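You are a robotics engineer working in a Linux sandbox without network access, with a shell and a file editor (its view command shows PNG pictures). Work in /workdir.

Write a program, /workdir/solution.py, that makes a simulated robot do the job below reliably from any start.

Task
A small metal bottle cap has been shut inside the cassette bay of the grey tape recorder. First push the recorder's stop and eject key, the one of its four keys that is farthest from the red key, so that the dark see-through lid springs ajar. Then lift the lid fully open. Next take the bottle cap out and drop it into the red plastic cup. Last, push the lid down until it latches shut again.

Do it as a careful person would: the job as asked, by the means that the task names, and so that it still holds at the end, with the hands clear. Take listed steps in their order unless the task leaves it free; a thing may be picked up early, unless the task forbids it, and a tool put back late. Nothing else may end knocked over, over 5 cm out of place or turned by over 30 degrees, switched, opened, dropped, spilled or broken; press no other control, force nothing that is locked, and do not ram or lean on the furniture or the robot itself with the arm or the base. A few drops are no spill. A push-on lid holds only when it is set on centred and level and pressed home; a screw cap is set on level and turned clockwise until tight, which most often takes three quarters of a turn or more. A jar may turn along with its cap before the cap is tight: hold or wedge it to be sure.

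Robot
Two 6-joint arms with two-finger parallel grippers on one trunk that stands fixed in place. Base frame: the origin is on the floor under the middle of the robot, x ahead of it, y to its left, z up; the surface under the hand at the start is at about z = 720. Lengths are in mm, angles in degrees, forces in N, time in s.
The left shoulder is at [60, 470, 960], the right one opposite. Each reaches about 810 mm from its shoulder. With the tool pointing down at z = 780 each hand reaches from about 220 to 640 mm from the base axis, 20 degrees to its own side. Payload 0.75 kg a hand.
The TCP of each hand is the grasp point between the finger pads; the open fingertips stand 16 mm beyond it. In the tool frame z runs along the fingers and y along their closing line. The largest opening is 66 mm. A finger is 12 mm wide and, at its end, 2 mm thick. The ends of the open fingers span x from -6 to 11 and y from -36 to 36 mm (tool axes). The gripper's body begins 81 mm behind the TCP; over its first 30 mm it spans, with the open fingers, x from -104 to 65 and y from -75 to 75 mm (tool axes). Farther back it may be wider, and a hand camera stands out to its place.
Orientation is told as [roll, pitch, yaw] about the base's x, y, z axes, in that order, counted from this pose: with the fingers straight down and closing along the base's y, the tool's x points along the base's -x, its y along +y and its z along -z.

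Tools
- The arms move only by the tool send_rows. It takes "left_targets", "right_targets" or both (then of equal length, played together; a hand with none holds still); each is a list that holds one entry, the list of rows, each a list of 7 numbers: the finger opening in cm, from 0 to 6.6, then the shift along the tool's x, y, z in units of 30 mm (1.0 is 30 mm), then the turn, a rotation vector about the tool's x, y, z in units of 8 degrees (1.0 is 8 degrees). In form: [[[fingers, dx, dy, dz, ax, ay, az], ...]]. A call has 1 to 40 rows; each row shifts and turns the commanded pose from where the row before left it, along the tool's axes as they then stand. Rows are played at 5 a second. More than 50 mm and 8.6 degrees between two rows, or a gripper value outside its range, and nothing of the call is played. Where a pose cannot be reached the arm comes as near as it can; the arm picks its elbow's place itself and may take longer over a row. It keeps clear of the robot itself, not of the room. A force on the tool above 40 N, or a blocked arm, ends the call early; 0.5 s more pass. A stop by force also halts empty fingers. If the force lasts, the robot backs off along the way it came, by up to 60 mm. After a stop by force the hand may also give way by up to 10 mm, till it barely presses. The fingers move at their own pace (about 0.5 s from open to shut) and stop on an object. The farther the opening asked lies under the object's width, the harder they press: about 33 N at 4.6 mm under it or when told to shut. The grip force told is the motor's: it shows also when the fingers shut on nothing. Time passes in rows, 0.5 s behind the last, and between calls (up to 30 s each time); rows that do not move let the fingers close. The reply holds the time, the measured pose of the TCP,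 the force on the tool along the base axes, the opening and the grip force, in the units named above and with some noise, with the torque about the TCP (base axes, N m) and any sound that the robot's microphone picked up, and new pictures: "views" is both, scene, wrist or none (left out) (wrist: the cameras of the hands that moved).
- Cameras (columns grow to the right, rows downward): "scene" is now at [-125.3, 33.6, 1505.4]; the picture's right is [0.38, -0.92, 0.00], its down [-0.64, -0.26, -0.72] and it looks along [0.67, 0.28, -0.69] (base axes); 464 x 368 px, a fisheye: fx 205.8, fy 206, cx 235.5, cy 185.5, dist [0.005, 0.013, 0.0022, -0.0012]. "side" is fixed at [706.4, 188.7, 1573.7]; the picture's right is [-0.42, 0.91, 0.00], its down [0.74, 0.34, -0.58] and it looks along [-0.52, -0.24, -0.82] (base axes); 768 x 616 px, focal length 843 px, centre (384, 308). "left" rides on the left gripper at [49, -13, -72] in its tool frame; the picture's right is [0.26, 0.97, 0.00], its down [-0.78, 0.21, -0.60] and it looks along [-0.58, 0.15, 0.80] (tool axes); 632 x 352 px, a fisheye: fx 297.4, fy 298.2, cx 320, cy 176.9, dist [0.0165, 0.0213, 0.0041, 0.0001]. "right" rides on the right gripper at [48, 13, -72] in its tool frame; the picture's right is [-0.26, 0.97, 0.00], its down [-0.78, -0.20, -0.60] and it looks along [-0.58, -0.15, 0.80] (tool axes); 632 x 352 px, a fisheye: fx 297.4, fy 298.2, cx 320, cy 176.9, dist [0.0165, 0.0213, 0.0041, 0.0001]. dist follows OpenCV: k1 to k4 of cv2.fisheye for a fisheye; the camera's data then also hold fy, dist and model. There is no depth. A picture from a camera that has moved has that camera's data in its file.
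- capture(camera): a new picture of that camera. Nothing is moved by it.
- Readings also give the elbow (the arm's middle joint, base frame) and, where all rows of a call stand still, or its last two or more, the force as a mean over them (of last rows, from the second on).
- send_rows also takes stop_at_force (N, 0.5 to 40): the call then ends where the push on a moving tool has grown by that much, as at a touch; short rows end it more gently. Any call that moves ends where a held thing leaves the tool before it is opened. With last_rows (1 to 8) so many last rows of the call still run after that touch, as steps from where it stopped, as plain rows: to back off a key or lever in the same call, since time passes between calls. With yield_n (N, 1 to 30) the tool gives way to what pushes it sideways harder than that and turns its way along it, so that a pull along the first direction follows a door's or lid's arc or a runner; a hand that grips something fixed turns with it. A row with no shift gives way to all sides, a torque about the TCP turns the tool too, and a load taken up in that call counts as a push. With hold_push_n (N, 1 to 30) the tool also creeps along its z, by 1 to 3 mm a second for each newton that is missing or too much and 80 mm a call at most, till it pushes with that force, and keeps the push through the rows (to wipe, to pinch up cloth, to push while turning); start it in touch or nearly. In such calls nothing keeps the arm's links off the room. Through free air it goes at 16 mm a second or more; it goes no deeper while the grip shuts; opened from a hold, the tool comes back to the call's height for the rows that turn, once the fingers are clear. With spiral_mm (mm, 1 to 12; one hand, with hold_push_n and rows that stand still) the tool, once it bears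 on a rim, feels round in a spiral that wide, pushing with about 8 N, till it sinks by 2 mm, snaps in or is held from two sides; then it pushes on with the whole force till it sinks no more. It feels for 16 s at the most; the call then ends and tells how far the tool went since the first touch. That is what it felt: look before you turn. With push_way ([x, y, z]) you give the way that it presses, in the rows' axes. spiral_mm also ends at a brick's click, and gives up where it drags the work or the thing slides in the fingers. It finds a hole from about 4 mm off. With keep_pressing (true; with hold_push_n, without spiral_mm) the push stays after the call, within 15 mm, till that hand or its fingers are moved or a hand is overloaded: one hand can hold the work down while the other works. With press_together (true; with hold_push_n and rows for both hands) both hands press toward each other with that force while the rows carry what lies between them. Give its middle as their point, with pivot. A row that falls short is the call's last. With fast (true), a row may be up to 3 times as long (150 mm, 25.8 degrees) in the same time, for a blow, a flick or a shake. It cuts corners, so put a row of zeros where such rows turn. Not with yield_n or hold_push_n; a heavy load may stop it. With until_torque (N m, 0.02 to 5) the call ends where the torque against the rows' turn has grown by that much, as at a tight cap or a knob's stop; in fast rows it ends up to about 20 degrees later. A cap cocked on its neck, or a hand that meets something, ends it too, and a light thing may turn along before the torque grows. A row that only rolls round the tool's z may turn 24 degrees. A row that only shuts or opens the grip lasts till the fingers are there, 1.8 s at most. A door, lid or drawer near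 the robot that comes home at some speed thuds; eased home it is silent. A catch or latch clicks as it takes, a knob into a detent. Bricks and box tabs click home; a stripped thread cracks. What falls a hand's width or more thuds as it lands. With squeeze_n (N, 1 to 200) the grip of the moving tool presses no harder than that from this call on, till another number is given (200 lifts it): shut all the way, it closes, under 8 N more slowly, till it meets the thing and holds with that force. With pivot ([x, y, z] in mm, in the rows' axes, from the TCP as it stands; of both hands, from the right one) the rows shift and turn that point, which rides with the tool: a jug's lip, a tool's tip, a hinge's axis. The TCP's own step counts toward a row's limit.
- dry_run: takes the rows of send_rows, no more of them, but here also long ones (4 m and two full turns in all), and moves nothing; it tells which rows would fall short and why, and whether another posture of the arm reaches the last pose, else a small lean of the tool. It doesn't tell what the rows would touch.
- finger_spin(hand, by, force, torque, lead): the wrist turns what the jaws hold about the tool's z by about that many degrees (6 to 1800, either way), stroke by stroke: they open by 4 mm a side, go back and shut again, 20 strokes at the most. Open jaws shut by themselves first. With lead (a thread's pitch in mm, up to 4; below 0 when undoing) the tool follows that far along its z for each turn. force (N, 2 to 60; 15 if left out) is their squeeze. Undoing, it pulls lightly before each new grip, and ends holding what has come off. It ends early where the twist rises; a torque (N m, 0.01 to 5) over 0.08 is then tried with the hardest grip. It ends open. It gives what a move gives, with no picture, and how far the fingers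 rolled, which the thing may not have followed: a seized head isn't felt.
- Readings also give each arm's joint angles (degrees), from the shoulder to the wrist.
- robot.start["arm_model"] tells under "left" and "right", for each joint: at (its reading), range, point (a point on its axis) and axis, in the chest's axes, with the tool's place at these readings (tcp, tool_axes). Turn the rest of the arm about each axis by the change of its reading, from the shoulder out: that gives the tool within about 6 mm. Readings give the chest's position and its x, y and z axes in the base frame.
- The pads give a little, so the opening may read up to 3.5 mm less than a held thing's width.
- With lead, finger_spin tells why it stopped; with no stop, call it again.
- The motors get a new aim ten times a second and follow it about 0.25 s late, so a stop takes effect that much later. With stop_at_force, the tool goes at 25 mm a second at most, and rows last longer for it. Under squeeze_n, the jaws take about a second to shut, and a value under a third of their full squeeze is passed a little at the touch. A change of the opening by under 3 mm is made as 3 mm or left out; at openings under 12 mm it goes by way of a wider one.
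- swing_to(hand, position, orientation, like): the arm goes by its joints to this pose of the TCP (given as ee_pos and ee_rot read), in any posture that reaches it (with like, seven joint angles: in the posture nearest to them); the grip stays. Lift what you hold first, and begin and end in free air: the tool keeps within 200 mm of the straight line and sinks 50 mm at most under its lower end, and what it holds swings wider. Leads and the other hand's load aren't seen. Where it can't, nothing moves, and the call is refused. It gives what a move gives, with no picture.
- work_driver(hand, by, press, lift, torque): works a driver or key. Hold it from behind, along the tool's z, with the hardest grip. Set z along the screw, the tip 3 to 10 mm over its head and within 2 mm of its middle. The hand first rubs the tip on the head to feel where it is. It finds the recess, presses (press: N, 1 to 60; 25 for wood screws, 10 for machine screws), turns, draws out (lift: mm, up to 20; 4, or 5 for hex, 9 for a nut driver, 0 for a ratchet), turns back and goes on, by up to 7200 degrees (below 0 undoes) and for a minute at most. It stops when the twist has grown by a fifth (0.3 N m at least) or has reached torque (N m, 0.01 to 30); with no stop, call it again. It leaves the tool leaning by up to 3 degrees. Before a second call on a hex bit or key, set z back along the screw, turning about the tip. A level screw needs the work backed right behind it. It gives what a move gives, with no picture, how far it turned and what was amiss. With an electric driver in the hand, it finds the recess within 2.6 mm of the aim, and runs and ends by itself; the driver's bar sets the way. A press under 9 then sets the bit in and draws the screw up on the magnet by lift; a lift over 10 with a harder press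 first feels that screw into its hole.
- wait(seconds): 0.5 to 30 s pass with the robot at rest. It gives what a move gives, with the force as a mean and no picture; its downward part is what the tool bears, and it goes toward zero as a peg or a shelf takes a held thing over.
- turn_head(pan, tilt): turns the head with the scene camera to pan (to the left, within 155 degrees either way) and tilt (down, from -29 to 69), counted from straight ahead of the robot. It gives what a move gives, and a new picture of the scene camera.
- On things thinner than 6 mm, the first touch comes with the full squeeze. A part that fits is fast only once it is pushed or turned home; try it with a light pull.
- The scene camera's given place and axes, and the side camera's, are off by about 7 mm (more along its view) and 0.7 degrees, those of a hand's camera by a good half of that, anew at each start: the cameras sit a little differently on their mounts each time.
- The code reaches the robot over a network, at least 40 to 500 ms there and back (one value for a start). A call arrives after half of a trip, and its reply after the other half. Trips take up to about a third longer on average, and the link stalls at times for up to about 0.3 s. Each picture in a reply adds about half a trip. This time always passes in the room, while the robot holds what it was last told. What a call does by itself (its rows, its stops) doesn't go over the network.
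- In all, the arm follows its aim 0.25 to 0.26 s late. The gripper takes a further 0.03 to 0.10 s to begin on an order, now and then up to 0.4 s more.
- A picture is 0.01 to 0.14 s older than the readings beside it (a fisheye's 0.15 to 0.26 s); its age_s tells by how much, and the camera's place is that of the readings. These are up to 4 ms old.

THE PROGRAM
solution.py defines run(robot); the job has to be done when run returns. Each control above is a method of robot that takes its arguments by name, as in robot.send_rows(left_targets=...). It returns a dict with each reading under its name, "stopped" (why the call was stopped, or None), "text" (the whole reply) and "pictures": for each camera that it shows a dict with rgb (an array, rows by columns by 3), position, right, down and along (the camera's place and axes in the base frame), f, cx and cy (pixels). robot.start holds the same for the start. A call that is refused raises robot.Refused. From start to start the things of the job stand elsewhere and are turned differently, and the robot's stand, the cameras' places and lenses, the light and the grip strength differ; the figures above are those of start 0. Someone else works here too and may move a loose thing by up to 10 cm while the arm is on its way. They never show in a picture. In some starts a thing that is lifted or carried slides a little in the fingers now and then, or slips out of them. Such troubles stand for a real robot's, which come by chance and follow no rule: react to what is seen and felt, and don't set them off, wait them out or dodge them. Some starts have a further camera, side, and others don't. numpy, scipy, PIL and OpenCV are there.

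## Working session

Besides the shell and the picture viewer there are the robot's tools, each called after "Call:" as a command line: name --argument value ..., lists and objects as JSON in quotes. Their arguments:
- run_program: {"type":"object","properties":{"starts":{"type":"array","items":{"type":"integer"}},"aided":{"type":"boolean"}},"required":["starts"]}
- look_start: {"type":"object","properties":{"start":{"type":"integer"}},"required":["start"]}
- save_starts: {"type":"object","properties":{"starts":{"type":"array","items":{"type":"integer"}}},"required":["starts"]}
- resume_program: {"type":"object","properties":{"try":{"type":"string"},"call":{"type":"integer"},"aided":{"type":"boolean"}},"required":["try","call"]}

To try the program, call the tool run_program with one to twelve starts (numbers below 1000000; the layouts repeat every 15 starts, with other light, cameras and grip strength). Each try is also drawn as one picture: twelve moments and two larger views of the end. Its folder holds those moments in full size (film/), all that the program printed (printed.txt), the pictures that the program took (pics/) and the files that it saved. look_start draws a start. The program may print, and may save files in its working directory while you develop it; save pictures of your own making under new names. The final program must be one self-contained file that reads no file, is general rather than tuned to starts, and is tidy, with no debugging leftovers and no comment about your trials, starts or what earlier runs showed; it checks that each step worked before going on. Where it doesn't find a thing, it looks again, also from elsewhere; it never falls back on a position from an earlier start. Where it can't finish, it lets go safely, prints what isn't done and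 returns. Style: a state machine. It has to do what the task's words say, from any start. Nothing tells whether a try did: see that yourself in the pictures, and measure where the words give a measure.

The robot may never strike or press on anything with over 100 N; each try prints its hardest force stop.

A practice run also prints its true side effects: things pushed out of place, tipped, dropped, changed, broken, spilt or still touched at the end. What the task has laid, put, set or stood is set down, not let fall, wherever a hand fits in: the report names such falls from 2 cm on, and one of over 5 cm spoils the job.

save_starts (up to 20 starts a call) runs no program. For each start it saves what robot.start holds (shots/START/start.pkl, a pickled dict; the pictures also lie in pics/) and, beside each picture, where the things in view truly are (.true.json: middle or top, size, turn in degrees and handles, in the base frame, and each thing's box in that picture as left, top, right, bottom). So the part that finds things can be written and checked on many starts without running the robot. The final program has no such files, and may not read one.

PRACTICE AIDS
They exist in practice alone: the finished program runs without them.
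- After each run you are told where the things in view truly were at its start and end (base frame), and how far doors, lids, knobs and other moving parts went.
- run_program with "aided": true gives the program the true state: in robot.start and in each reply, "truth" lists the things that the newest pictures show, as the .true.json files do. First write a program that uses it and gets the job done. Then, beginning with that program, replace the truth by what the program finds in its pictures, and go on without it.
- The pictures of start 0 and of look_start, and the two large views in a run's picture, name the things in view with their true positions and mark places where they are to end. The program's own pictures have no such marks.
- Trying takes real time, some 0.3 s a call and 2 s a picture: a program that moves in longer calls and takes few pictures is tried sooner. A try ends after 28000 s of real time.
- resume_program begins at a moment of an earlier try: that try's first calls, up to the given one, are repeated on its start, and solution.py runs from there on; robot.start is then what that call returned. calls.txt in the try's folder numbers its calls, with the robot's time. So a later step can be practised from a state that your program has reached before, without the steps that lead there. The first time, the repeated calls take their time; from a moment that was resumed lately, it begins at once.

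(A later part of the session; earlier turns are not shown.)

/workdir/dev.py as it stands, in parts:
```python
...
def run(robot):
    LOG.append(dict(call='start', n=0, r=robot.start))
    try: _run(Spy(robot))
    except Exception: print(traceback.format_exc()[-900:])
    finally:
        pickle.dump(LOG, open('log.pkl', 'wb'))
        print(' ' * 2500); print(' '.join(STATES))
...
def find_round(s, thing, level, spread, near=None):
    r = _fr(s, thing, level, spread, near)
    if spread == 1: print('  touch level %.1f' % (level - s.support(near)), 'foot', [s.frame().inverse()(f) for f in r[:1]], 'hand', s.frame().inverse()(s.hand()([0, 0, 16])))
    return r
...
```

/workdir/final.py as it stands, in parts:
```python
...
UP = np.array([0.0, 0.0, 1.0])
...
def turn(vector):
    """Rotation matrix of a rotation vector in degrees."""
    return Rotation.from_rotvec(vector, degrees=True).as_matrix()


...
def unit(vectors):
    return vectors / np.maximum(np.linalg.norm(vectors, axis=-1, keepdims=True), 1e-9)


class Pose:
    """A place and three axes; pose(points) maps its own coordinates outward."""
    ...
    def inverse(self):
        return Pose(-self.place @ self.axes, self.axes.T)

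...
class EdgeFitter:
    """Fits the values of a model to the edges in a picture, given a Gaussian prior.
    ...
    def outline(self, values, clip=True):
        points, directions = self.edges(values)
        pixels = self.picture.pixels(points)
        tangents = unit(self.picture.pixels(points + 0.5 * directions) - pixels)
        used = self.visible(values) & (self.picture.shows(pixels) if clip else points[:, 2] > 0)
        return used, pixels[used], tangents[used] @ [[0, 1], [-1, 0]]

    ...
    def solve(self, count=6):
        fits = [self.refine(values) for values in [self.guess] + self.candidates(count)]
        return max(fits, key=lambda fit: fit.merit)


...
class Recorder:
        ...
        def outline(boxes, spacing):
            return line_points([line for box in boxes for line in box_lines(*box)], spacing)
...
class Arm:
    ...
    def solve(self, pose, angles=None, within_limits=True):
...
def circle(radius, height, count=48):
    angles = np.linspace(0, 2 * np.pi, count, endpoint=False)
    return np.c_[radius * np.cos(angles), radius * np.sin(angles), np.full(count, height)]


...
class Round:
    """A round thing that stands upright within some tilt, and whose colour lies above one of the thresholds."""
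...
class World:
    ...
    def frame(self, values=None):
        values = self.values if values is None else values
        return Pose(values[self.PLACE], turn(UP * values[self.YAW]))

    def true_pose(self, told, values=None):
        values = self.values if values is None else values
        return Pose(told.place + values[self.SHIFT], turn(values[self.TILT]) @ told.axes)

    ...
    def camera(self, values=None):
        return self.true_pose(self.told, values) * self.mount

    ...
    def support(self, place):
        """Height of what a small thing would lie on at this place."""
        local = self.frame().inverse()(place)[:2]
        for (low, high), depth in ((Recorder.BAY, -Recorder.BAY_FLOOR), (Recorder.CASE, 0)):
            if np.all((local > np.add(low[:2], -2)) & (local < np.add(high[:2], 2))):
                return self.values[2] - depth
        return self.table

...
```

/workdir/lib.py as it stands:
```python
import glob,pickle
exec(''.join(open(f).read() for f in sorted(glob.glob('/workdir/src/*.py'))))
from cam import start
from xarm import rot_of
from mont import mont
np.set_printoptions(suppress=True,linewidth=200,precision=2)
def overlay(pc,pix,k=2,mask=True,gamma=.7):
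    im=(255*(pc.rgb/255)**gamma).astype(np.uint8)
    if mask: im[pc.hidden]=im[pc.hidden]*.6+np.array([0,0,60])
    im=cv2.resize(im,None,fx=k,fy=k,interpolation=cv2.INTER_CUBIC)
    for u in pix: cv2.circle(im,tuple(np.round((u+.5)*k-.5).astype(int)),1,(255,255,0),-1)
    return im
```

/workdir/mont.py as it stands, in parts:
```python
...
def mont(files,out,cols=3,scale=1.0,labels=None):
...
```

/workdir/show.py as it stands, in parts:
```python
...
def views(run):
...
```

View /workdir/v/a.png

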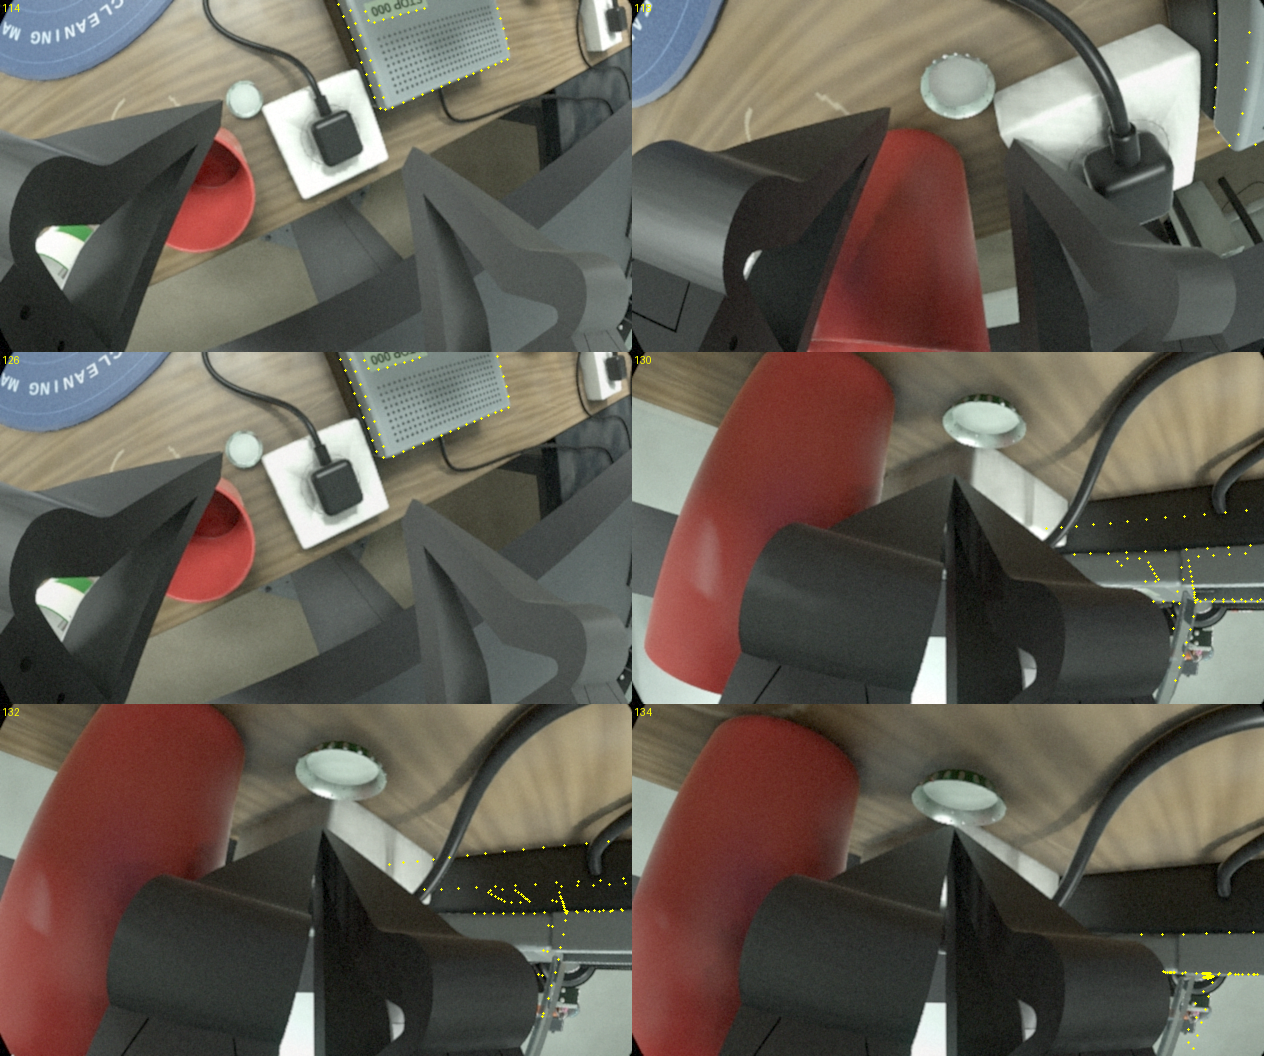

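```bash
cd /workdir && cat t34.py; echo ------; cat t35.py; echo -----; cat t36.py
```

```text
from show import *
import sys,time
from multiprocessing import Pool
def job(run):
    out=[]; cap=rec=None
    for e,W in views(run):
        if 'fit' in e and e['fit']['ok']: W.values=e['fit']['values']
        t={x['name']:x for x in e['r'].get('truth') or []}
        rec=t.get('tape recorder',rec)
        if e['world'].get('holding'): cap=None; continue
        cap=t.get('bottle cap',cap)
        if W.lid<90 or rec is None or cap is None or W.camera().place[2]<900: continue
        foot=W.frame()(np.array(cap['centre'])-rec['centre']-[0,0,29]); d=np.linalg.norm(W.camera().place-foot)
        vis=W.picture.shows(W.picture.pixels(W.camera().inverse()(foot+circle(18,6)))).mean()
        t0=time.time(); F=W.find_caps(); dt=time.time()-t0
        out.append(dict(run=run,n=e['n'],d=d,vis=vis,tilt=cap.get('tilt',0),foot=foot,loc=W.frame().inverse()(foot),dt=dt,F=[([k is x for x in CAP_LOOKS].index(True),f,*W.contrast(f)) for k,f in F]))
    return out
if __name__=='__main__':
    runs=[r[5:] for p in sys.argv[1:] for r in sorted(glob.glob('runs/%s*'%p))]
    R=sum(Pool(2).map(job,runs),[]); pickle.dump(R,open('t34.pkl','wb'))
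------
from lib import *
R=pickle.load(open('t34.pkl','rb')); print(len(R),np.mean([r['dt'] for r in R]))
T=[];Fa=[]
for r in R:
    tr=[f for f in r['F'] if np.linalg.norm((f[1]-r['foot'])[:2])<22]; fa=[f for f in r['F'] if np.linalg.norm((f[1]-r['foot'])[:2])>=22]
    if r['vis']>.95 and not tr and r['loc'][2]>-50+0*1 and 0: pass
    if r['vis']>.95 and not tr: print('MISS',r['run'][2:],r['n'],'d%.0f'%r['d'],r['tilt'],r['loc'].round())
    if tr: T.append((tr[0][0],max(f[2] for f in tr),*tr[0][3]))
    seen=[]
    for f in fa:
        if all(np.linalg.norm(f[1]-s)>15 for s in seen): seen.append(f[1]); Fa.append((f[0],f[2],*f[3],*f[1][:2],r['n'],int(r['run'].split('start')[1])))
T=np.array(T);Fa=np.array(Fa)
for k in range(4):
    t=T[T[:,0]==k]; f=Fa[Fa[:,0]==k]
    if len(t): print(k,'true',len(t),'contrast',np.percentile(t[:,1],[0,5,20,50]),'planes',t[:,2:].min(0),t[:,2:].max(0))
    if len(f): print(k,'false',len(f),np.percentile(f[:,1],[50,80,95,100]))
print(Fa[Fa[:,1]>.15])
-----
from show import *
import sys
R=pickle.load(open('t34.pkl','rb')); want={}
for r in R:
    tr=[f for f in r['F'] if np.linalg.norm((f[1]-r['foot'])[:2])<22]
    if r['vis']>.95 and not tr and r['loc'][2]<-50 and r['n']<110: want.setdefault((r['run'],r['n']),[]).append((r['foot'],'MISS'))
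    seen=[]
    for f in r['F']:
        if np.linalg.norm((f[1]-r['foot'])[:2])>=22 and f[2]>float(sys.argv[1]) and all(np.linalg.norm(f[1]-s)>15 for s in seen):
            seen.append(f[1]); want.setdefault((r['run'],r['n']),[]).append((f[1],'k%d %.2f'%(f[0],f[2])))
ims=[];lab=[];done=[]
for run in sorted({k[0] for k in want}):
    for e,W in views(run):
        if 'fit' in e and e['fit']['ok']: W.values=e['fit']['values']
        for foot,l in want.get((run,e['n']),[]):
            if sum(1 for d in done if d[0]==run and np.linalg.norm(d[1]-foot)<40)>=(3 if l=='MISS' else 1): continue
            done.append((run,foot))
            px=W.picture.pixels(W.camera().inverse()(foot+circle(15.5,6))); m=px.mean(0); r=np.ptp(px,axis=0).max()*1.8
            M=np.array([[2*r/130,0,m[0]-r],[0,2*r/130,m[1]-r]]); ims.append(cv2.warpAffine(W.picture.rgb,M,(130,130),flags=cv2.WARP_INVERSE_MAP|cv2.INTER_CUBIC)); lab.append('%s#%d %s'%(run[9:],e['n'],l))
mont(ims[:50],'v/a.png',10,labels=lab[:50]); print(len(ims))
```

```bash
cd /workdir && cat > t42.py <<'E'
from show import *
import sys,lib
from multiprocessing import Pool
G=lib.__dict__
def variants():
    A=G['CAP_LOOKS']
    rimw=Round(8,15.5,6,4,coolness,np.arange(-0.27,0.02,0.04)); rim=Round(3,15.5,6,4,paleness,np.arange(0.2,0.96,0.06))
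    return [A,(A[0],A[1],rim,A[3]),(A[0],rim,A[1],A[3])]
def job(run):
    out=[]; rec=None
    for e,W in views(run):
        if 'fit' not in e: continue
        if e['fit']['ok']: W.values=e['fit']['values']
        t={x['name']:x for x in e['r'].get('truth') or []}
        rec=t.get('tape recorder',rec); cap=t.get('bottle cap')
        if e['world'].get('holding') or cap is None or rec is None or cap.get('tilt',0)<90: continue
        foot=W.frame()(np.array(cap['centre'])-rec['centre']-[0,0,29]); tip=W.true_pose(W.told)([0,0,16])
        if np.linalg.norm(tip-foot)>70 or foot[2]<W.table+0 -3: continue
        prior=foot.copy(); prior[2]=W.support(foot)
        o='%-12s %3d %s h%3.0f el%3.0f tilt%4d '%(run,e['n'],W.arm.side[0],tip[2]-foot[2],np.degrees(np.arcsin(unit(W.camera().place-foot)[2])),cap['tilt'])
        h=np.zeros(11); h[[2,7]]=1,-1; sp=1.5+np.sqrt(h@W.covariance@h)
        for V in variants():
            r=next(((k,f) for k,look in enumerate(V) for f in W.find_round(look,prior[2],sp,near=prior)),None)
            o+='| %-20s'%('-' if r is None else 'k%d %5.1f %5.1f %5.1f'%(r[0],*(r[1]-foot)))
        out.append(o)
    return out
if __name__=='__main__':
    runs=[r[5:] for p in sys.argv[1:] for r in sorted(glob.glob('runs/%s*'%p))]
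    print('\n'.join(sum(Pool(2).map(job,runs),[])))
E
OMP_NUM_THREADS=1 python3 t42.py 019 021
```

```text
019_start0    76 r h 45 el 55 tilt 180 | k1   6.0   4.1   1.9| k1   6.0   4.1   1.9| k1   6.2   3.1   2.9
019_start0    78 r h 32 el 55 tilt 180 | k1   5.9   3.6   2.8| k1   5.9   3.6   2.8| k1   6.4   2.8   4.2
019_start0    80 r h 20 el 52 tilt 180 | k1   6.1   3.5   3.7| k1   6.1   3.5   3.7| k1   6.5   3.5   3.1
019_start0    82 r h  8 el 46 tilt 180 | k1   5.9   0.3   7.8| k1   5.9   0.3   7.8| k1   6.5  23.3 -23.2
019_start2    73 r h 43 el 47 tilt 180 | k1   2.0  -4.3   7.1| k1   2.0  -4.3   7.1| k1   0.1  -1.1   1.6
019_start2    75 r h 26 el 42 tilt 180 | k1   1.6  -4.2   4.8| k1   1.6  -4.2   4.8| k1  -0.2  -0.6   0.5
019_start2    77 r h 21 el 40 tilt 180 | k1   1.4  -3.6   4.0| k1   1.4  -3.6   4.0| k1   0.2  -1.8   1.3
019_start2    79 r h 21 el 39 tilt 180 | k1   1.9  -5.1   5.3| k1   1.9  -5.1   5.3| k1  -0.1  -1.9   1.4
019_start2    96 r h 43 el 47 tilt 180 | k1   3.2  -3.6   4.6| k1   3.2  -3.6   4.6| k1   2.2  -1.8   1.3
019_start2    98 r h 26 el 41 tilt 180 | k1   4.4  -4.9   5.5| k1   4.4  -4.9   5.5| k1   1.7  -0.6   0.1
019_start2   100 r h 19 el 38 tilt 180 | k1   3.4  -3.5   3.2| k1   3.4  -3.5   3.2| k1   1.8  -0.3  -0.2
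019_start2   102 r h 19 el 38 tilt 180 | k1   4.1  -4.0   4.3| k1   4.1  -4.0   4.3| k1   1.2   0.9  -1.2
019_start2   116 r h 43 el 47 tilt 180 | k1   3.0  -3.5   4.5| k1   3.0  -3.5   4.5| k1   1.6  -1.1   0.5
019_start2   118 r h 29 el 43 tilt 180 | k1   2.8  -3.6   4.3| k1   2.8  -3.6   4.3| k1   1.9  -2.1   1.3
019_start2   120 r h 19 el 38 tilt 180 | k1   3.0  -4.1   3.5| k1   3.0  -4.1   3.5| k1   1.8  -1.4   0.5
019_start2   122 r h 19 el 38 tilt 180 | k1   3.1  -4.3   3.9| k1   3.1  -4.3   3.9| k1   1.6  -1.3   0.6
019_start2   136 r h 44 el 47 tilt 180 | k1   4.4  -3.7   4.8| k1   4.4  -3.7   4.8| k1   3.2  -1.6   1.3
019_start2   138 r h 29 el 42 tilt 180 | k1   3.9  -3.5   4.3| k1   3.9  -3.5   4.3| k1   2.3  -0.5  -0.1
019_start2   140 r h 18 el 38 tilt 180 | k1   4.0  -4.8   4.9| k1   4.0  -4.8   4.9| k1   2.0  -0.4  -0.1
019_start2   142 r h 18 el 37 tilt 180 | k1   6.4  -5.7   6.2| k1   6.4  -5.7   6.2| k1   2.9  -0.6   0.2
019_start2   156 r h 44 el 47 tilt 180 | k1   4.2  -3.5   4.7| k1   4.2  -3.5   4.7| k1   2.5  -0.5  -0.1
019_start2   158 r h 27 el 42 tilt 180 | k1   3.7  -3.1   3.9| k1   3.7  -3.1   3.9| k1   2.7  -1.0   0.5
019_start2   160 r h 20 el 39 tilt 180 | k1   5.8  -5.0   4.9| k1   5.8  -5.0   4.9| k1   2.7  -0.2  -0.3
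019_start2   162 r h 19 el 38 tilt 180 | k2   2.4   0.2   0.0| k2   3.1  -0.9   0.3| k1   3.1  -0.9   0.3
019_start2   181 r h 42 el 83 tilt 180 | k1   2.7  -0.5   3.9| k1   2.7  -0.5   3.9| k1   2.7  -0.8   0.3
019_start2   183 r h 29 el 82 tilt 180 | k1   3.0  -0.9   5.2| k1   3.0  -0.9   5.2| k1   2.6  -1.0   0.5
019_start2   185 r h 14 el 81 tilt 180 | k1   3.6  -1.0   4.0| k1   3.6  -1.0   4.0| k1   3.1  -1.1   0.1
019_start2   187 r h  6 el 81 tilt 180 | k1   3.5  -1.0   2.8| k1   3.5  -1.0   2.8| k1   3.1  -1.2  -0.3
021_start12  130 r h 41 el 51 tilt 155 | k2   2.2   1.1   3.1| k2  -0.1  -0.1   4.5| k1  -0.1  -0.1   4.5
021_start12  132 r h 30 el 50 tilt 155 | k1   8.2   2.6  -9.4| k1   8.2   2.6  -9.4| k1  11.2   6.4  -5.8
021_start12  134 r h 29 el 47 tilt 155 | k2  10.5   5.2  -4.3| k2   7.2   3.6  -2.0| k1   7.2   3.6  -2.0
021_start12  136 r h 25 el 44 tilt 155 | k1 -13.2   0.8   7.0| k1 -13.2   0.8   7.0| k1  21.2   9.4 -14.3
021_start12  158 r h 46 el 46 tilt 156 | k2  24.0   4.2  -7.7| k2  -5.0  -5.6  13.2| k1  -5.0  -5.6  13.2
021_start12  160 r h 24 el 46 tilt 156 | k2  29.1   4.5  -6.4| k2  32.0   6.5 -13.2| k1  32.0   6.5 -13.2
021_start12  162 r h 14 el 38 tilt 157 | k1  -2.8  -3.7  10.4| k1  -2.8  -3.7  10.4| k1  18.6  -3.0  -1.1
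021_start12  164 r h 14 el 39 tilt 157 | k1   7.5  -0.9   4.6| k1   7.5  -0.9   4.6| k1  28.9   0.8  -5.8
021_start12  189 r h 46 el 61 tilt 180 | k3  -1.2  -1.1   1.7| k3  -1.2  -1.1   1.7| k3  -1.2  -1.1   1.7
021_start12  191 r h 24 el 58 tilt 180 | k2  -1.7  -0.2   5.0| k2  18.2  -9.2   0.2| k1  18.2  -9.2   0.2
021_start12  193 r h 21 el 57 tilt 180 | k2  -3.3   0.8   7.9| k2  -3.0   1.6   6.3| k1  -3.0   1.6   6.3
021_start12  195 r h 15 el 54 tilt 180 | k3  -1.0  -0.9  -0.2| k3  -1.0  -0.9  -0.2| k3  -1.0  -0.9  -0.2
021_start12  214 r h 43 el 54 tilt 180 | k1   4.6   0.3  -0.0| k1   4.6   0.3  -0.0| k1   6.8   5.6  -9.2
021_start12  216 r h 26 el 52 tilt 180 | k1   3.9  -2.0   2.3| k1   3.9  -2.0   2.3| k1   0.9  -7.5  10.4
021_start12  218 r h 14 el 48 tilt 180 | k1   6.3  -0.7  -0.5| k1   6.3  -0.7  -0.5| k1  10.5   5.0  -7.7
021_start12  220 r h  9 el 46 tilt 180 | k1   6.2  -1.1   0.9| k1   6.2  -1.1   0.9| k1   4.9  -3.4   4.3
021_start5    73 r h 48 el 46 tilt 180 | k2  -0.3   0.3   0.2| k2  -0.2   0.1   0.2| k1  -0.2   0.1   0.2
021_start5    75 r h 29 el 41 tilt 180 | k2   0.2  -0.4   1.5| k2  -0.3   0.3  -0.3| k1  -0.3   0.3  -0.3
021_start5    77 r h 16 el 35 tilt 180 | k2  -1.8   2.4   3.1| k2  -0.5   0.7  -0.6| k1  -0.5   0.7  -0.6
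021_start5    79 r h 13 el 34 tilt 180 | k2  -0.1   0.8   1.9| k2  -0.7   1.0  -0.4| k1  -0.7   1.0  -0.4
021_start5   106 r h 50 el 51 tilt 180 | k2   0.9  -0.8   2.2| k2   0.9  -0.8   2.2| k1   0.9  -0.8   2.2
021_start5   108 r h 29 el 45 tilt 180 | k2   0.1   0.7   0.4| k2   0.4  -0.2   0.5| k1   0.4  -0.2   0.5
021_start5   110 r h 15 el 39 tilt 180 | k2  -1.5   4.2  -1.2| k2  -1.4   4.1  -2.1| k1  -1.4   4.1  -2.1
021_start5   112 r h  9 el 38 tilt 180 | k2  -0.4   2.3   0.2| k2  -0.2   1.7  -0.5| k1  -0.2   1.7  -0.5
021_start5   151 r h 47 el 67 tilt 180 | k1  -1.0  -2.4   0.3| k1  -1.0  -2.4   0.3| k1  -0.4   2.5  -9.7
021_start5   153 r h 27 el 65 tilt 180 | k2  -3.5  -8.1   1.1| k2  -3.5  -7.9   0.9| k1  -3.5  -7.9   0.9
021_start5   155 r h 14 el 60 tilt 180 | -                   | -                   | -                   
021_start5   157 r h  6 el 58 tilt 180 | k2  -7.4  -5.8  -0.1| k2  -7.4  -5.8  -0.2| k1  -7.4  -5.8  -0.2
021_start8    94 l h 45 el 63 tilt 180 | k1  -5.5   4.8   6.9| k1  -5.5   4.8   6.9| k1  -4.7   4.8   7.6
021_start8    96 l h 36 el 64 tilt 180 | k1  -4.9   5.5   6.7| k1  -4.9   5.5   6.7| k1  -4.0   5.3   7.9
021_start8    98 l h 16 el 60 tilt 180 | k1  -4.1   4.8   8.8| k1  -4.1   4.8   8.8| k1  -4.5   4.8   7.6
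021_start8   100 l h 16 el 59 tilt 180 | k1  -5.6   4.9   7.2| k1  -5.6   4.9   7.2| k1  -4.3   4.7   8.2
021_start8   118 l h 45 el 65 tilt 180 | k1  -3.3   0.8   4.4| k1  -3.3   0.8   4.4| k1  -2.4   0.1   6.4
021_start8   130 l h 47 el 44 tilt 180 | k1  -1.3  -7.7  16.7| k1  -1.3  -7.7  16.7| k1 -15.8 -21.6  -2.1
021_start8   132 l h 41 el 45 tilt 180 | k1  -0.0  -6.9  18.3| k1  -0.0  -6.9  18.3| k1 -19.6 -25.0  -8.3
021_start8   134 l h 16 el 33 tilt 180 | k1  -8.0  -7.1  -0.9| k1  -8.0  -7.1  -0.9| k1  -7.3  -7.2  -0.9
021_start8   149 l h 42 el 63 tilt 180 | k1  -0.8  -0.9   4.7| k1  -0.8  -0.9   4.7| k1  -2.4  -0.5   1.8
021_start8   151 l h 30 el 61 tilt 180 | k1  -3.3   0.2   0.5| k1  -3.3   0.2   0.5| k1  -2.4   0.1   1.5
021_start8   167 l h 37 el 52 tilt 180 | k1   0.9  -3.2   1.9| k1   0.9  -3.2   1.9| k1   0.5  -3.1   0.1
021_start8   169 l h 30 el 54 tilt 180 | k1   1.2  -3.9   1.9| k1   1.2  -3.9   1.9| k1   0.1  -3.8  -0.5
021_start8   171 l h 14 el 49 tilt 180 | k1   1.9  -4.4   2.4| k1   1.9  -4.4   2.4| k1  -1.4  -4.4  -2.8
021_start8   192 l h 40 el 60 tilt 180 | k1  -5.3   1.7   5.4| k1  -5.3   1.7   5.4| k1  -5.0   1.6   5.4
021_start8   194 l h 35 el 60 tilt 180 | k1  -4.3   1.5   5.6| k1  -4.3   1.5   5.6| k1  -4.9   1.5   4.6
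021_start8   196 l h 19 el 57 tilt 180 | k1  -6.4   1.2   3.8| k1  -6.4   1.2   3.8| k1  -4.6   0.9   5.4
021_start8   198 l h 14 el 55 tilt 180 | k1  -4.1   0.8   7.0| k1  -4.1   0.8   7.0| k1  -4.1   0.8   6.3
021_start8   221 l h 40 el 57 tilt 180 | k1  -2.1  -0.6   8.3| k1  -2.1  -0.6   8.3| k1  -3.5  -0.6   6.0
021_start8   223 l h 34 el 56 tilt 180 | k1  -2.2  -0.6   7.7| k1  -2.2  -0.6   7.7| k1  -3.8  -0.7   5.3
021_start8   225 l h 20 el 53 tilt 180 | k1  -3.6  -1.2   6.4| k1  -3.6  -1.2   6.4| k1  -3.7  -1.2   5.4
021_start8   227 l h 12 el 50 tilt 180 | k1  -2.7  -2.7   6.2| k1  -2.7  -2.7   6.2| k1  -3.3  -2.7   4.7
```

```bash
cd /workdir && cat > t43.py <<'E'
from show import *
import sys,lib
from multiprocessing import Pool
RINGS=eval(sys.argv[1])
def fit_rim(W,foot,spread,tilt=8):
    view=W.camera().inverse()
    points=np.vstack([circle(r,h,n) for r,h,n in RINGS]); directions=unit(np.cross(UP,points))
    def pose(v): return Pose(v[:3]+UP*15.5*np.sin(np.radians(np.hypot(*v[3:]))),turn([*v[3:],0]))
    def edges(v):
        p=view*pose(v); return p(points),directions@p.axes.T
    def visible(v):
        eye=pose(v).inverse()(W.camera().place); way=eye-points
        at=points+way*((6-points[:,2])/way[:,2])[:,None]
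        return (np.linalg.norm(at[:,:2],axis=1)<13.5)|(points[:,2]>5)
    F=EdgeFitter(W.picture,edges,visible,[*foot,0,0],np.diag(np.square([5,5,spread,tilt,tilt])))
    fit=F.solve(); return fit,F
def job(run):
    out=[]; rec=None
    for e,W in views(run):
        if 'fit' not in e: continue
        if e['fit']['ok']: W.values=e['fit']['values']
        t={x['name']:x for x in e['r'].get('truth') or []}
        rec=t.get('tape recorder',rec); cap=t.get('bottle cap')
        if e['world'].get('holding') or cap is None or rec is None or cap.get('tilt',0)<90: continue
        foot=W.frame()(np.array(cap['centre'])-rec['centre']-[0,0,29]); tip=W.true_pose(W.told)([0,0,16])
        if np.linalg.norm(tip-foot)>70 or foot[2]<W.table+0 -3: continue
        if run=='019_start2' and 110<e['n']<170: continue
        prior=foot.copy(); prior[2]=W.support(foot)
        o='%-12s %3d %s h%3.0f el%3.0f tilt%4d '%(run,e['n'],W.arm.side[0],tip[2]-foot[2],np.degrees(np.arcsin(unit(W.camera().place-foot)[2])),cap['tilt'])
        h=np.zeros(11); h[[2,7]]=1,-1; sp=1.5+np.sqrt(h@W.covariance@h)
        fit,F=fit_rim(W,prior,sp)
        o+='%5.1f %5.1f %5.1f  t %4.0f %4.0f q%.2f n%d'%(*(fit.values[:3]-prior),*fit.values[3:],fit.quality,fit.seen)
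        px=F.outline(fit.values)[1]; m=px.mean(0) if len(px) else np.zeros(2); k=1.3
        M=np.array([[k,0,80-k*m[0]],[0,k,80-k*m[1]]]); im=cv2.warpAffine(W.picture.rgb,M,(160,160),flags=cv2.INTER_CUBIC)
        for u in px[::2]: im[tuple(np.clip(np.round(M@[*u,1]).astype(int),0,159)[::-1])]=(255,0,0)
        out.append((o,im,run[8:]+'#%d'%e['n']))
    return out
if __name__=='__main__':
    runs=[r[5:] for p in sys.argv[2:] for r in sorted(glob.glob('runs/%s*'%p))]
    R=sum(Pool(2).map(job,runs),[]); print('\n'.join(r[0] for r in R)); mont([r[1] for r in R],'v/a.png',10,labels=[r[2] for r in R])
E
OMP_NUM_THREADS=1 python3 t43.py "[(15.5,6,72)]" 019 021
```

```text
019_start0    76 r h 45 el 55 tilt 180   6.2   2.0   4.1  t   -1   -1 q0.77 n72
019_start0    78 r h 32 el 55 tilt 180   6.1   2.3   4.3  t   -1   -1 q0.78 n72
019_start0    80 r h 20 el 52 tilt 180   6.3   3.0   3.9  t   -0   -1 q0.78 n72
019_start0    82 r h  8 el 46 tilt 180   5.8   2.8   3.9  t   -0   -0 q0.82 n72
019_start2    73 r h 43 el 47 tilt 180   0.5  -2.1   2.9  t   -0    0 q0.83 n72
019_start2    75 r h 26 el 42 tilt 180   0.2  -1.6   1.9  t   -0   -0 q0.78 n72
019_start2    77 r h 21 el 40 tilt 180   0.4  -1.7   1.9  t    0    0 q0.79 n72
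019_start2    79 r h 21 el 39 tilt 180   0.1  -2.0   2.0  t    1   -0 q0.79 n72
019_start2    96 r h 43 el 47 tilt 180   2.7  -2.6   2.8  t   -0   -0 q0.78 n72
019_start2    98 r h 26 el 41 tilt 180   2.5  -2.3   1.8  t    0    0 q0.83 n72
019_start2   100 r h 19 el 38 tilt 180   2.6  -1.8   1.4  t    0    0 q0.79 n72
019_start2   102 r h 19 el 38 tilt 180   2.7  -1.8   1.3  t    1    0 q0.81 n72
019_start2   181 r h 42 el 83 tilt 180   2.7  -0.6   2.6  t   -1    2 q0.89 n72
019_start2   183 r h 29 el 82 tilt 180   2.6  -1.0   1.7  t   -1    4 q0.89 n72
019_start2   185 r h 14 el 81 tilt 180   3.3  -1.0   1.4  t   -1    3 q0.89 n72
019_start2   187 r h  6 el 81 tilt 180   3.4  -1.1   1.2  t   -1    3 q0.89 n65
021_start12  130 r h 41 el 51 tilt 155  -5.0   9.6  -0.1  t    2   -0 q0.33 n72
021_start12  132 r h 30 el 50 tilt 155   1.9   6.0  -1.4  t   -5   14 q0.40 n72
021_start12  134 r h 29 el 47 tilt 155   4.9   7.5  -2.7  t    2   14 q0.39 n72
021_start12  136 r h 25 el 44 tilt 155  -1.5   9.4  -6.4  t   -3   -5 q0.31 n72
021_start12  158 r h 46 el 46 tilt 156   0.7   5.1   4.6  t    9    8 q0.32 n72
021_start12  160 r h 24 el 46 tilt 156   1.1   6.3  -2.8  t   -5    4 q0.30 n72
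021_start12  162 r h 14 el 38 tilt 157   1.0  -2.4   1.3  t   -2    9 q0.40 n72
021_start12  164 r h 14 el 39 tilt 157   0.8   1.7   2.0  t    7    9 q0.41 n72
021_start12  189 r h 46 el 61 tilt 180   0.1  -1.0  -1.6  t   -3   -1 q0.64 n72
021_start12  191 r h 24 el 58 tilt 180  -0.2  -0.9  -1.5  t   -2   -1 q0.64 n72
021_start12  193 r h 21 el 57 tilt 180  -0.5  -0.7  -1.3  t   -2   -1 q0.67 n72
021_start12  195 r h 15 el 54 tilt 180  -0.7  -0.7  -1.6  t   -1   -1 q0.65 n72
021_start12  214 r h 43 el 54 tilt 180   4.6   0.3   0.2  t    0    1 q0.75 n72
021_start12  216 r h 26 el 52 tilt 180   5.2  -0.5   0.1  t    0    1 q0.75 n72
021_start12  218 r h 14 el 48 tilt 180   6.1  -0.8  -1.0  t    1    0 q0.77 n72
021_start12  220 r h  9 el 46 tilt 180   6.2  -0.8  -0.3  t    1    1 q0.80 n72
021_start5    73 r h 48 el 46 tilt 180   0.3  -0.7   1.0  t    1    1 q0.88 n47
021_start5    75 r h 29 el 41 tilt 180   0.1  -0.4   0.7  t    0    0 q0.77 n72
021_start5    77 r h 16 el 35 tilt 180   0.1  -0.5   0.2  t    1   -0 q0.80 n72
021_start5    79 r h 13 el 34 tilt 180   0.1  -0.3   0.2  t    1    0 q0.84 n72
021_start5   106 r h 50 el 51 tilt 180   0.8  -0.8   1.8  t    1    0 q0.87 n49
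021_start5   108 r h 29 el 45 tilt 180   0.6  -0.1   0.8  t    1   -0 q0.76 n72
021_start5   110 r h 15 el 39 tilt 180   0.6   0.3   0.5  t    1   -0 q0.81 n72
021_start5   112 r h  9 el 38 tilt 180   0.6   0.7   0.3  t    1   -0 q0.83 n72
021_start5   151 r h 47 el 67 tilt 180  -0.7  -1.6   0.1  t   -3   -2 q0.71 n72
021_start5   153 r h 27 el 65 tilt 180  -0.6  -0.6  -2.2  t   -8   -4 q0.63 n72
021_start5   155 r h 14 el 60 tilt 180  -1.1  -1.1  -0.4  t   -2    1 q0.46 n72
021_start5   157 r h  6 el 58 tilt 180  -1.0  -0.8  -0.7  t   -2    1 q0.43 n62
021_start8    94 l h 45 el 63 tilt 180  -4.6   4.9   7.7  t    2   -1 q0.75 n72
021_start8    96 l h 36 el 64 tilt 180  -4.1   5.5   7.3  t    3   -0 q0.71 n72
021_start8    98 l h 16 el 60 tilt 180  -4.8   5.0   7.3  t    2   -1 q0.76 n67
021_start8   100 l h 16 el 59 tilt 180  -4.9   5.0   7.4  t    1   -2 q0.71 n72
021_start8   118 l h 45 el 65 tilt 180  -2.3   0.0   6.1  t    3    1 q0.72 n72
021_start8   130 l h 47 el 44 tilt 180  -1.5  -8.3  13.8  t    2    0 q0.76 n72
021_start8   132 l h 41 el 45 tilt 180  -1.5  -8.4  14.0  t    1   -0 q0.74 n72
021_start8   134 l h 16 el 33 tilt 180  -5.8  -5.9  -0.1  t   -0   -1 q0.77 n63
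021_start8   149 l h 42 el 63 tilt 180  -2.0  -0.3   1.8  t    2   -1 q0.70 n72
021_start8   151 l h 30 el 61 tilt 180  -2.5   0.2   1.4  t    1   -1 q0.70 n72
021_start8   167 l h 37 el 52 tilt 180  -0.4  -3.1  -0.1  t   -0    0 q0.73 n72
021_start8   169 l h 30 el 54 tilt 180  -0.7  -3.7  -0.7  t    0    0 q0.71 n69
021_start8   171 l h 14 el 49 tilt 180   0.2  -4.3  -0.3  t    0   -1 q0.66 n52
021_start8   192 l h 40 el 60 tilt 180  -4.4   1.7   6.4  t    1   -2 q0.72 n72
021_start8   194 l h 35 el 60 tilt 180  -4.1   1.6   5.2  t    3    0 q0.73 n72
021_start8   196 l h 19 el 57 tilt 180  -4.1   1.0   5.7  t    2   -1 q0.72 n72
021_start8   198 l h 14 el 55 tilt 180  -4.5   1.0   5.7  t    2   -1 q0.75 n72
021_start8   221 l h 40 el 57 tilt 180  -3.7  -0.4   5.6  t    1   -3 q0.71 n72
021_start8   223 l h 34 el 56 tilt 180  -4.2  -0.5   5.0  t    2   -2 q0.73 n72
021_start8   225 l h 20 el 53 tilt 180  -4.4  -1.0   4.8  t    2   -1 q0.72 n72
021_start8   227 l h 12 el 50 tilt 180  -3.3  -2.5   4.6  t    2   -1 q0.76 n72
```

View /workdir/v/a.png

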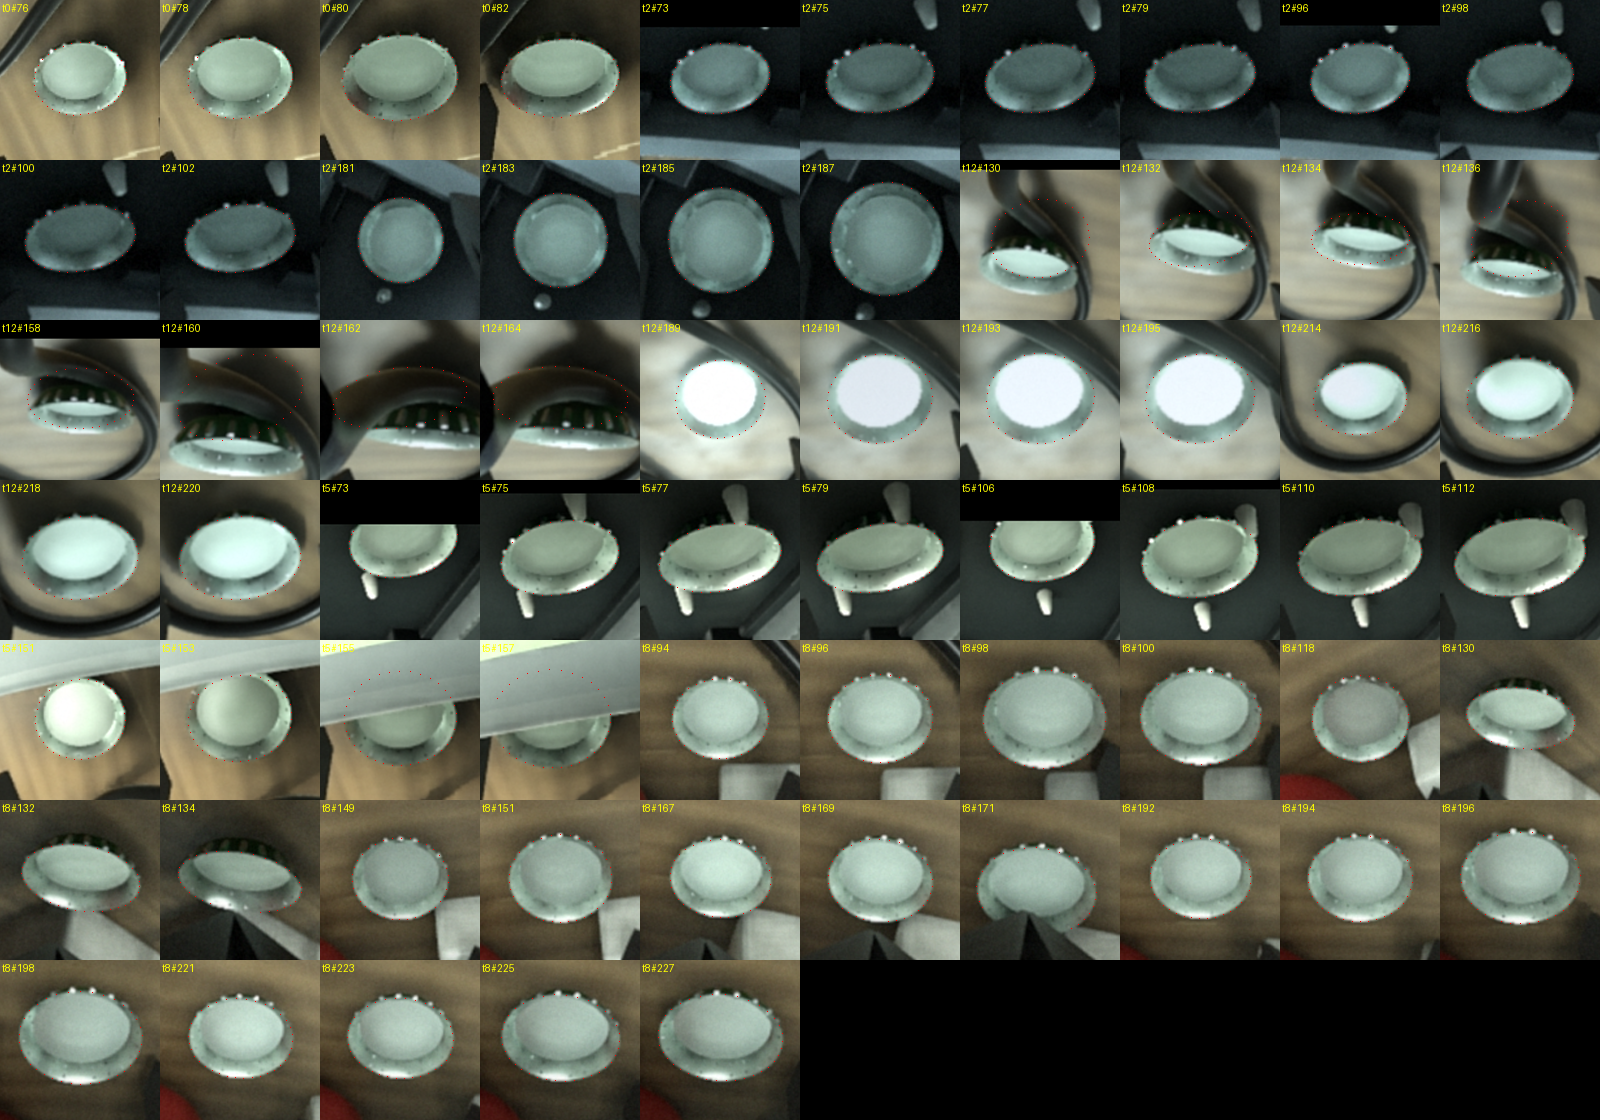

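```bash
cd /workdir && sed -i 's/tilt=8/tilt=16/; s/fit=F.solve(); return/fit=max((F.refine(v) for v in [F.guess]+F.candidates(8,200)),key=lambda f:f.merit); return/' t43.py && time OMP_NUM_THREADS=1 python3 t43.py "[(15.7,6,96)]" 021 | cut -c5- | head -32
```

```text
start12  130 r h 41 el 51 tilt 155   0.1   7.4   1.0  t    7   27 q0.54 n96
start12  132 r h 30 el 50 tilt 155  -4.4   8.0  -1.9  t    8   20 q0.41 n96
start12  134 r h 29 el 47 tilt 155  -4.4   8.3  -2.1  t    9   17 q0.43 n96
start12  136 r h 25 el 44 tilt 155  -2.0   2.7  -3.3  t    4   35 q0.47 n96
start12  158 r h 46 el 46 tilt 156   0.9   3.9  16.4  t   17  -15 q0.41 n96
start12  160 r h 24 el 46 tilt 156   6.0   5.5   5.7  t   10   23 q0.66 n96
start12  162 r h 14 el 38 tilt 157   4.4   4.7   5.8  t   10   23 q0.64 n93
start12  164 r h 14 el 39 tilt 157  -0.3   1.5  -3.6  t    5   22 q0.36 n96
start12  189 r h 46 el 61 tilt 180   0.8  -1.0  -3.0  t   -3   -1 q0.64 n96
start12  191 r h 24 el 58 tilt 180   0.6  -0.9  -2.8  t   -2   -1 q0.64 n96
start12  193 r h 21 el 57 tilt 180   0.1  -0.7  -2.2  t   -1   -0 q0.66 n96
start12  195 r h 15 el 54 tilt 180   0.0  -0.7  -2.6  t   -2   -0 q0.65 n96
start12  214 r h 43 el 54 tilt 180   5.3   1.1  -1.1  t    0    1 q0.76 n96
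start12  216 r h 26 el 52 tilt 180   5.9   0.1  -1.0  t    0    1 q0.74 n96
start12  218 r h 14 el 48 tilt 180   6.8  -0.1  -2.0  t    1    0 q0.77 n96
start12  220 r h  9 el 46 tilt 180   6.8  -0.1  -1.1  t    1    1 q0.79 n96
start5    73 r h 48 el 46 tilt 180  -0.1  -0.0   0.1  t    1    0 q0.88 n61
start5    75 r h 29 el 41 tilt 180  -0.3   0.4   0.0  t    0   -0 q0.76 n96
start5    77 r h 16 el 35 tilt 180  -0.3   0.4  -0.4  t    1   -0 q0.79 n96
start5    79 r h 13 el 34 tilt 180  -0.3   0.5  -0.4  t    1    0 q0.83 n96
start5   106 r h 50 el 51 tilt 180   0.5   0.1   1.0  t    0    0 q0.89 n65
start5   108 r h 29 el 45 tilt 180   0.3   0.6   0.1  t    1   -0 q0.77 n96
start5   110 r h 15 el 39 tilt 180   0.2   1.2  -0.1  t    0   -0 q0.82 n96
start5   112 r h  9 el 38 tilt 180   0.3   1.4  -0.2  t    0   -0 q0.83 n96
start5   151 r h 47 el 67 tilt 180  -0.6  -1.1  -1.3  t   -4   -3 q0.70 n96
start5   153 r h 27 el 65 tilt 180  -0.5  -0.2  -3.2  t   -8   -5 q0.62 n96
start5   155 r h 14 el 60 tilt 180  -0.9   0.1  -2.8  t   -6    0 q0.48 n96
start5   157 r h  6 el 58 tilt 180  -0.8   0.1  -2.5  t   -5    1 q0.44 n83
start8    94 l h 45 el 63 tilt 180  -5.4   4.9   6.4  t    2   -2 q0.76 n96
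start8    96 l h 36 el 64 tilt 180  -4.8   5.6   6.3  t    2   -1 q0.72 n96
start8    98 l h 16 el 60 tilt 180  -5.3   5.1   6.4  t    2   -1 q0.75 n91
start8   100 l h 16 el 59 tilt 180  -5.4   5.0   6.5  t    2   -2 q0.72 n96
real	0m24.690s
user	0m33.568s
sys	0m0.822s
```

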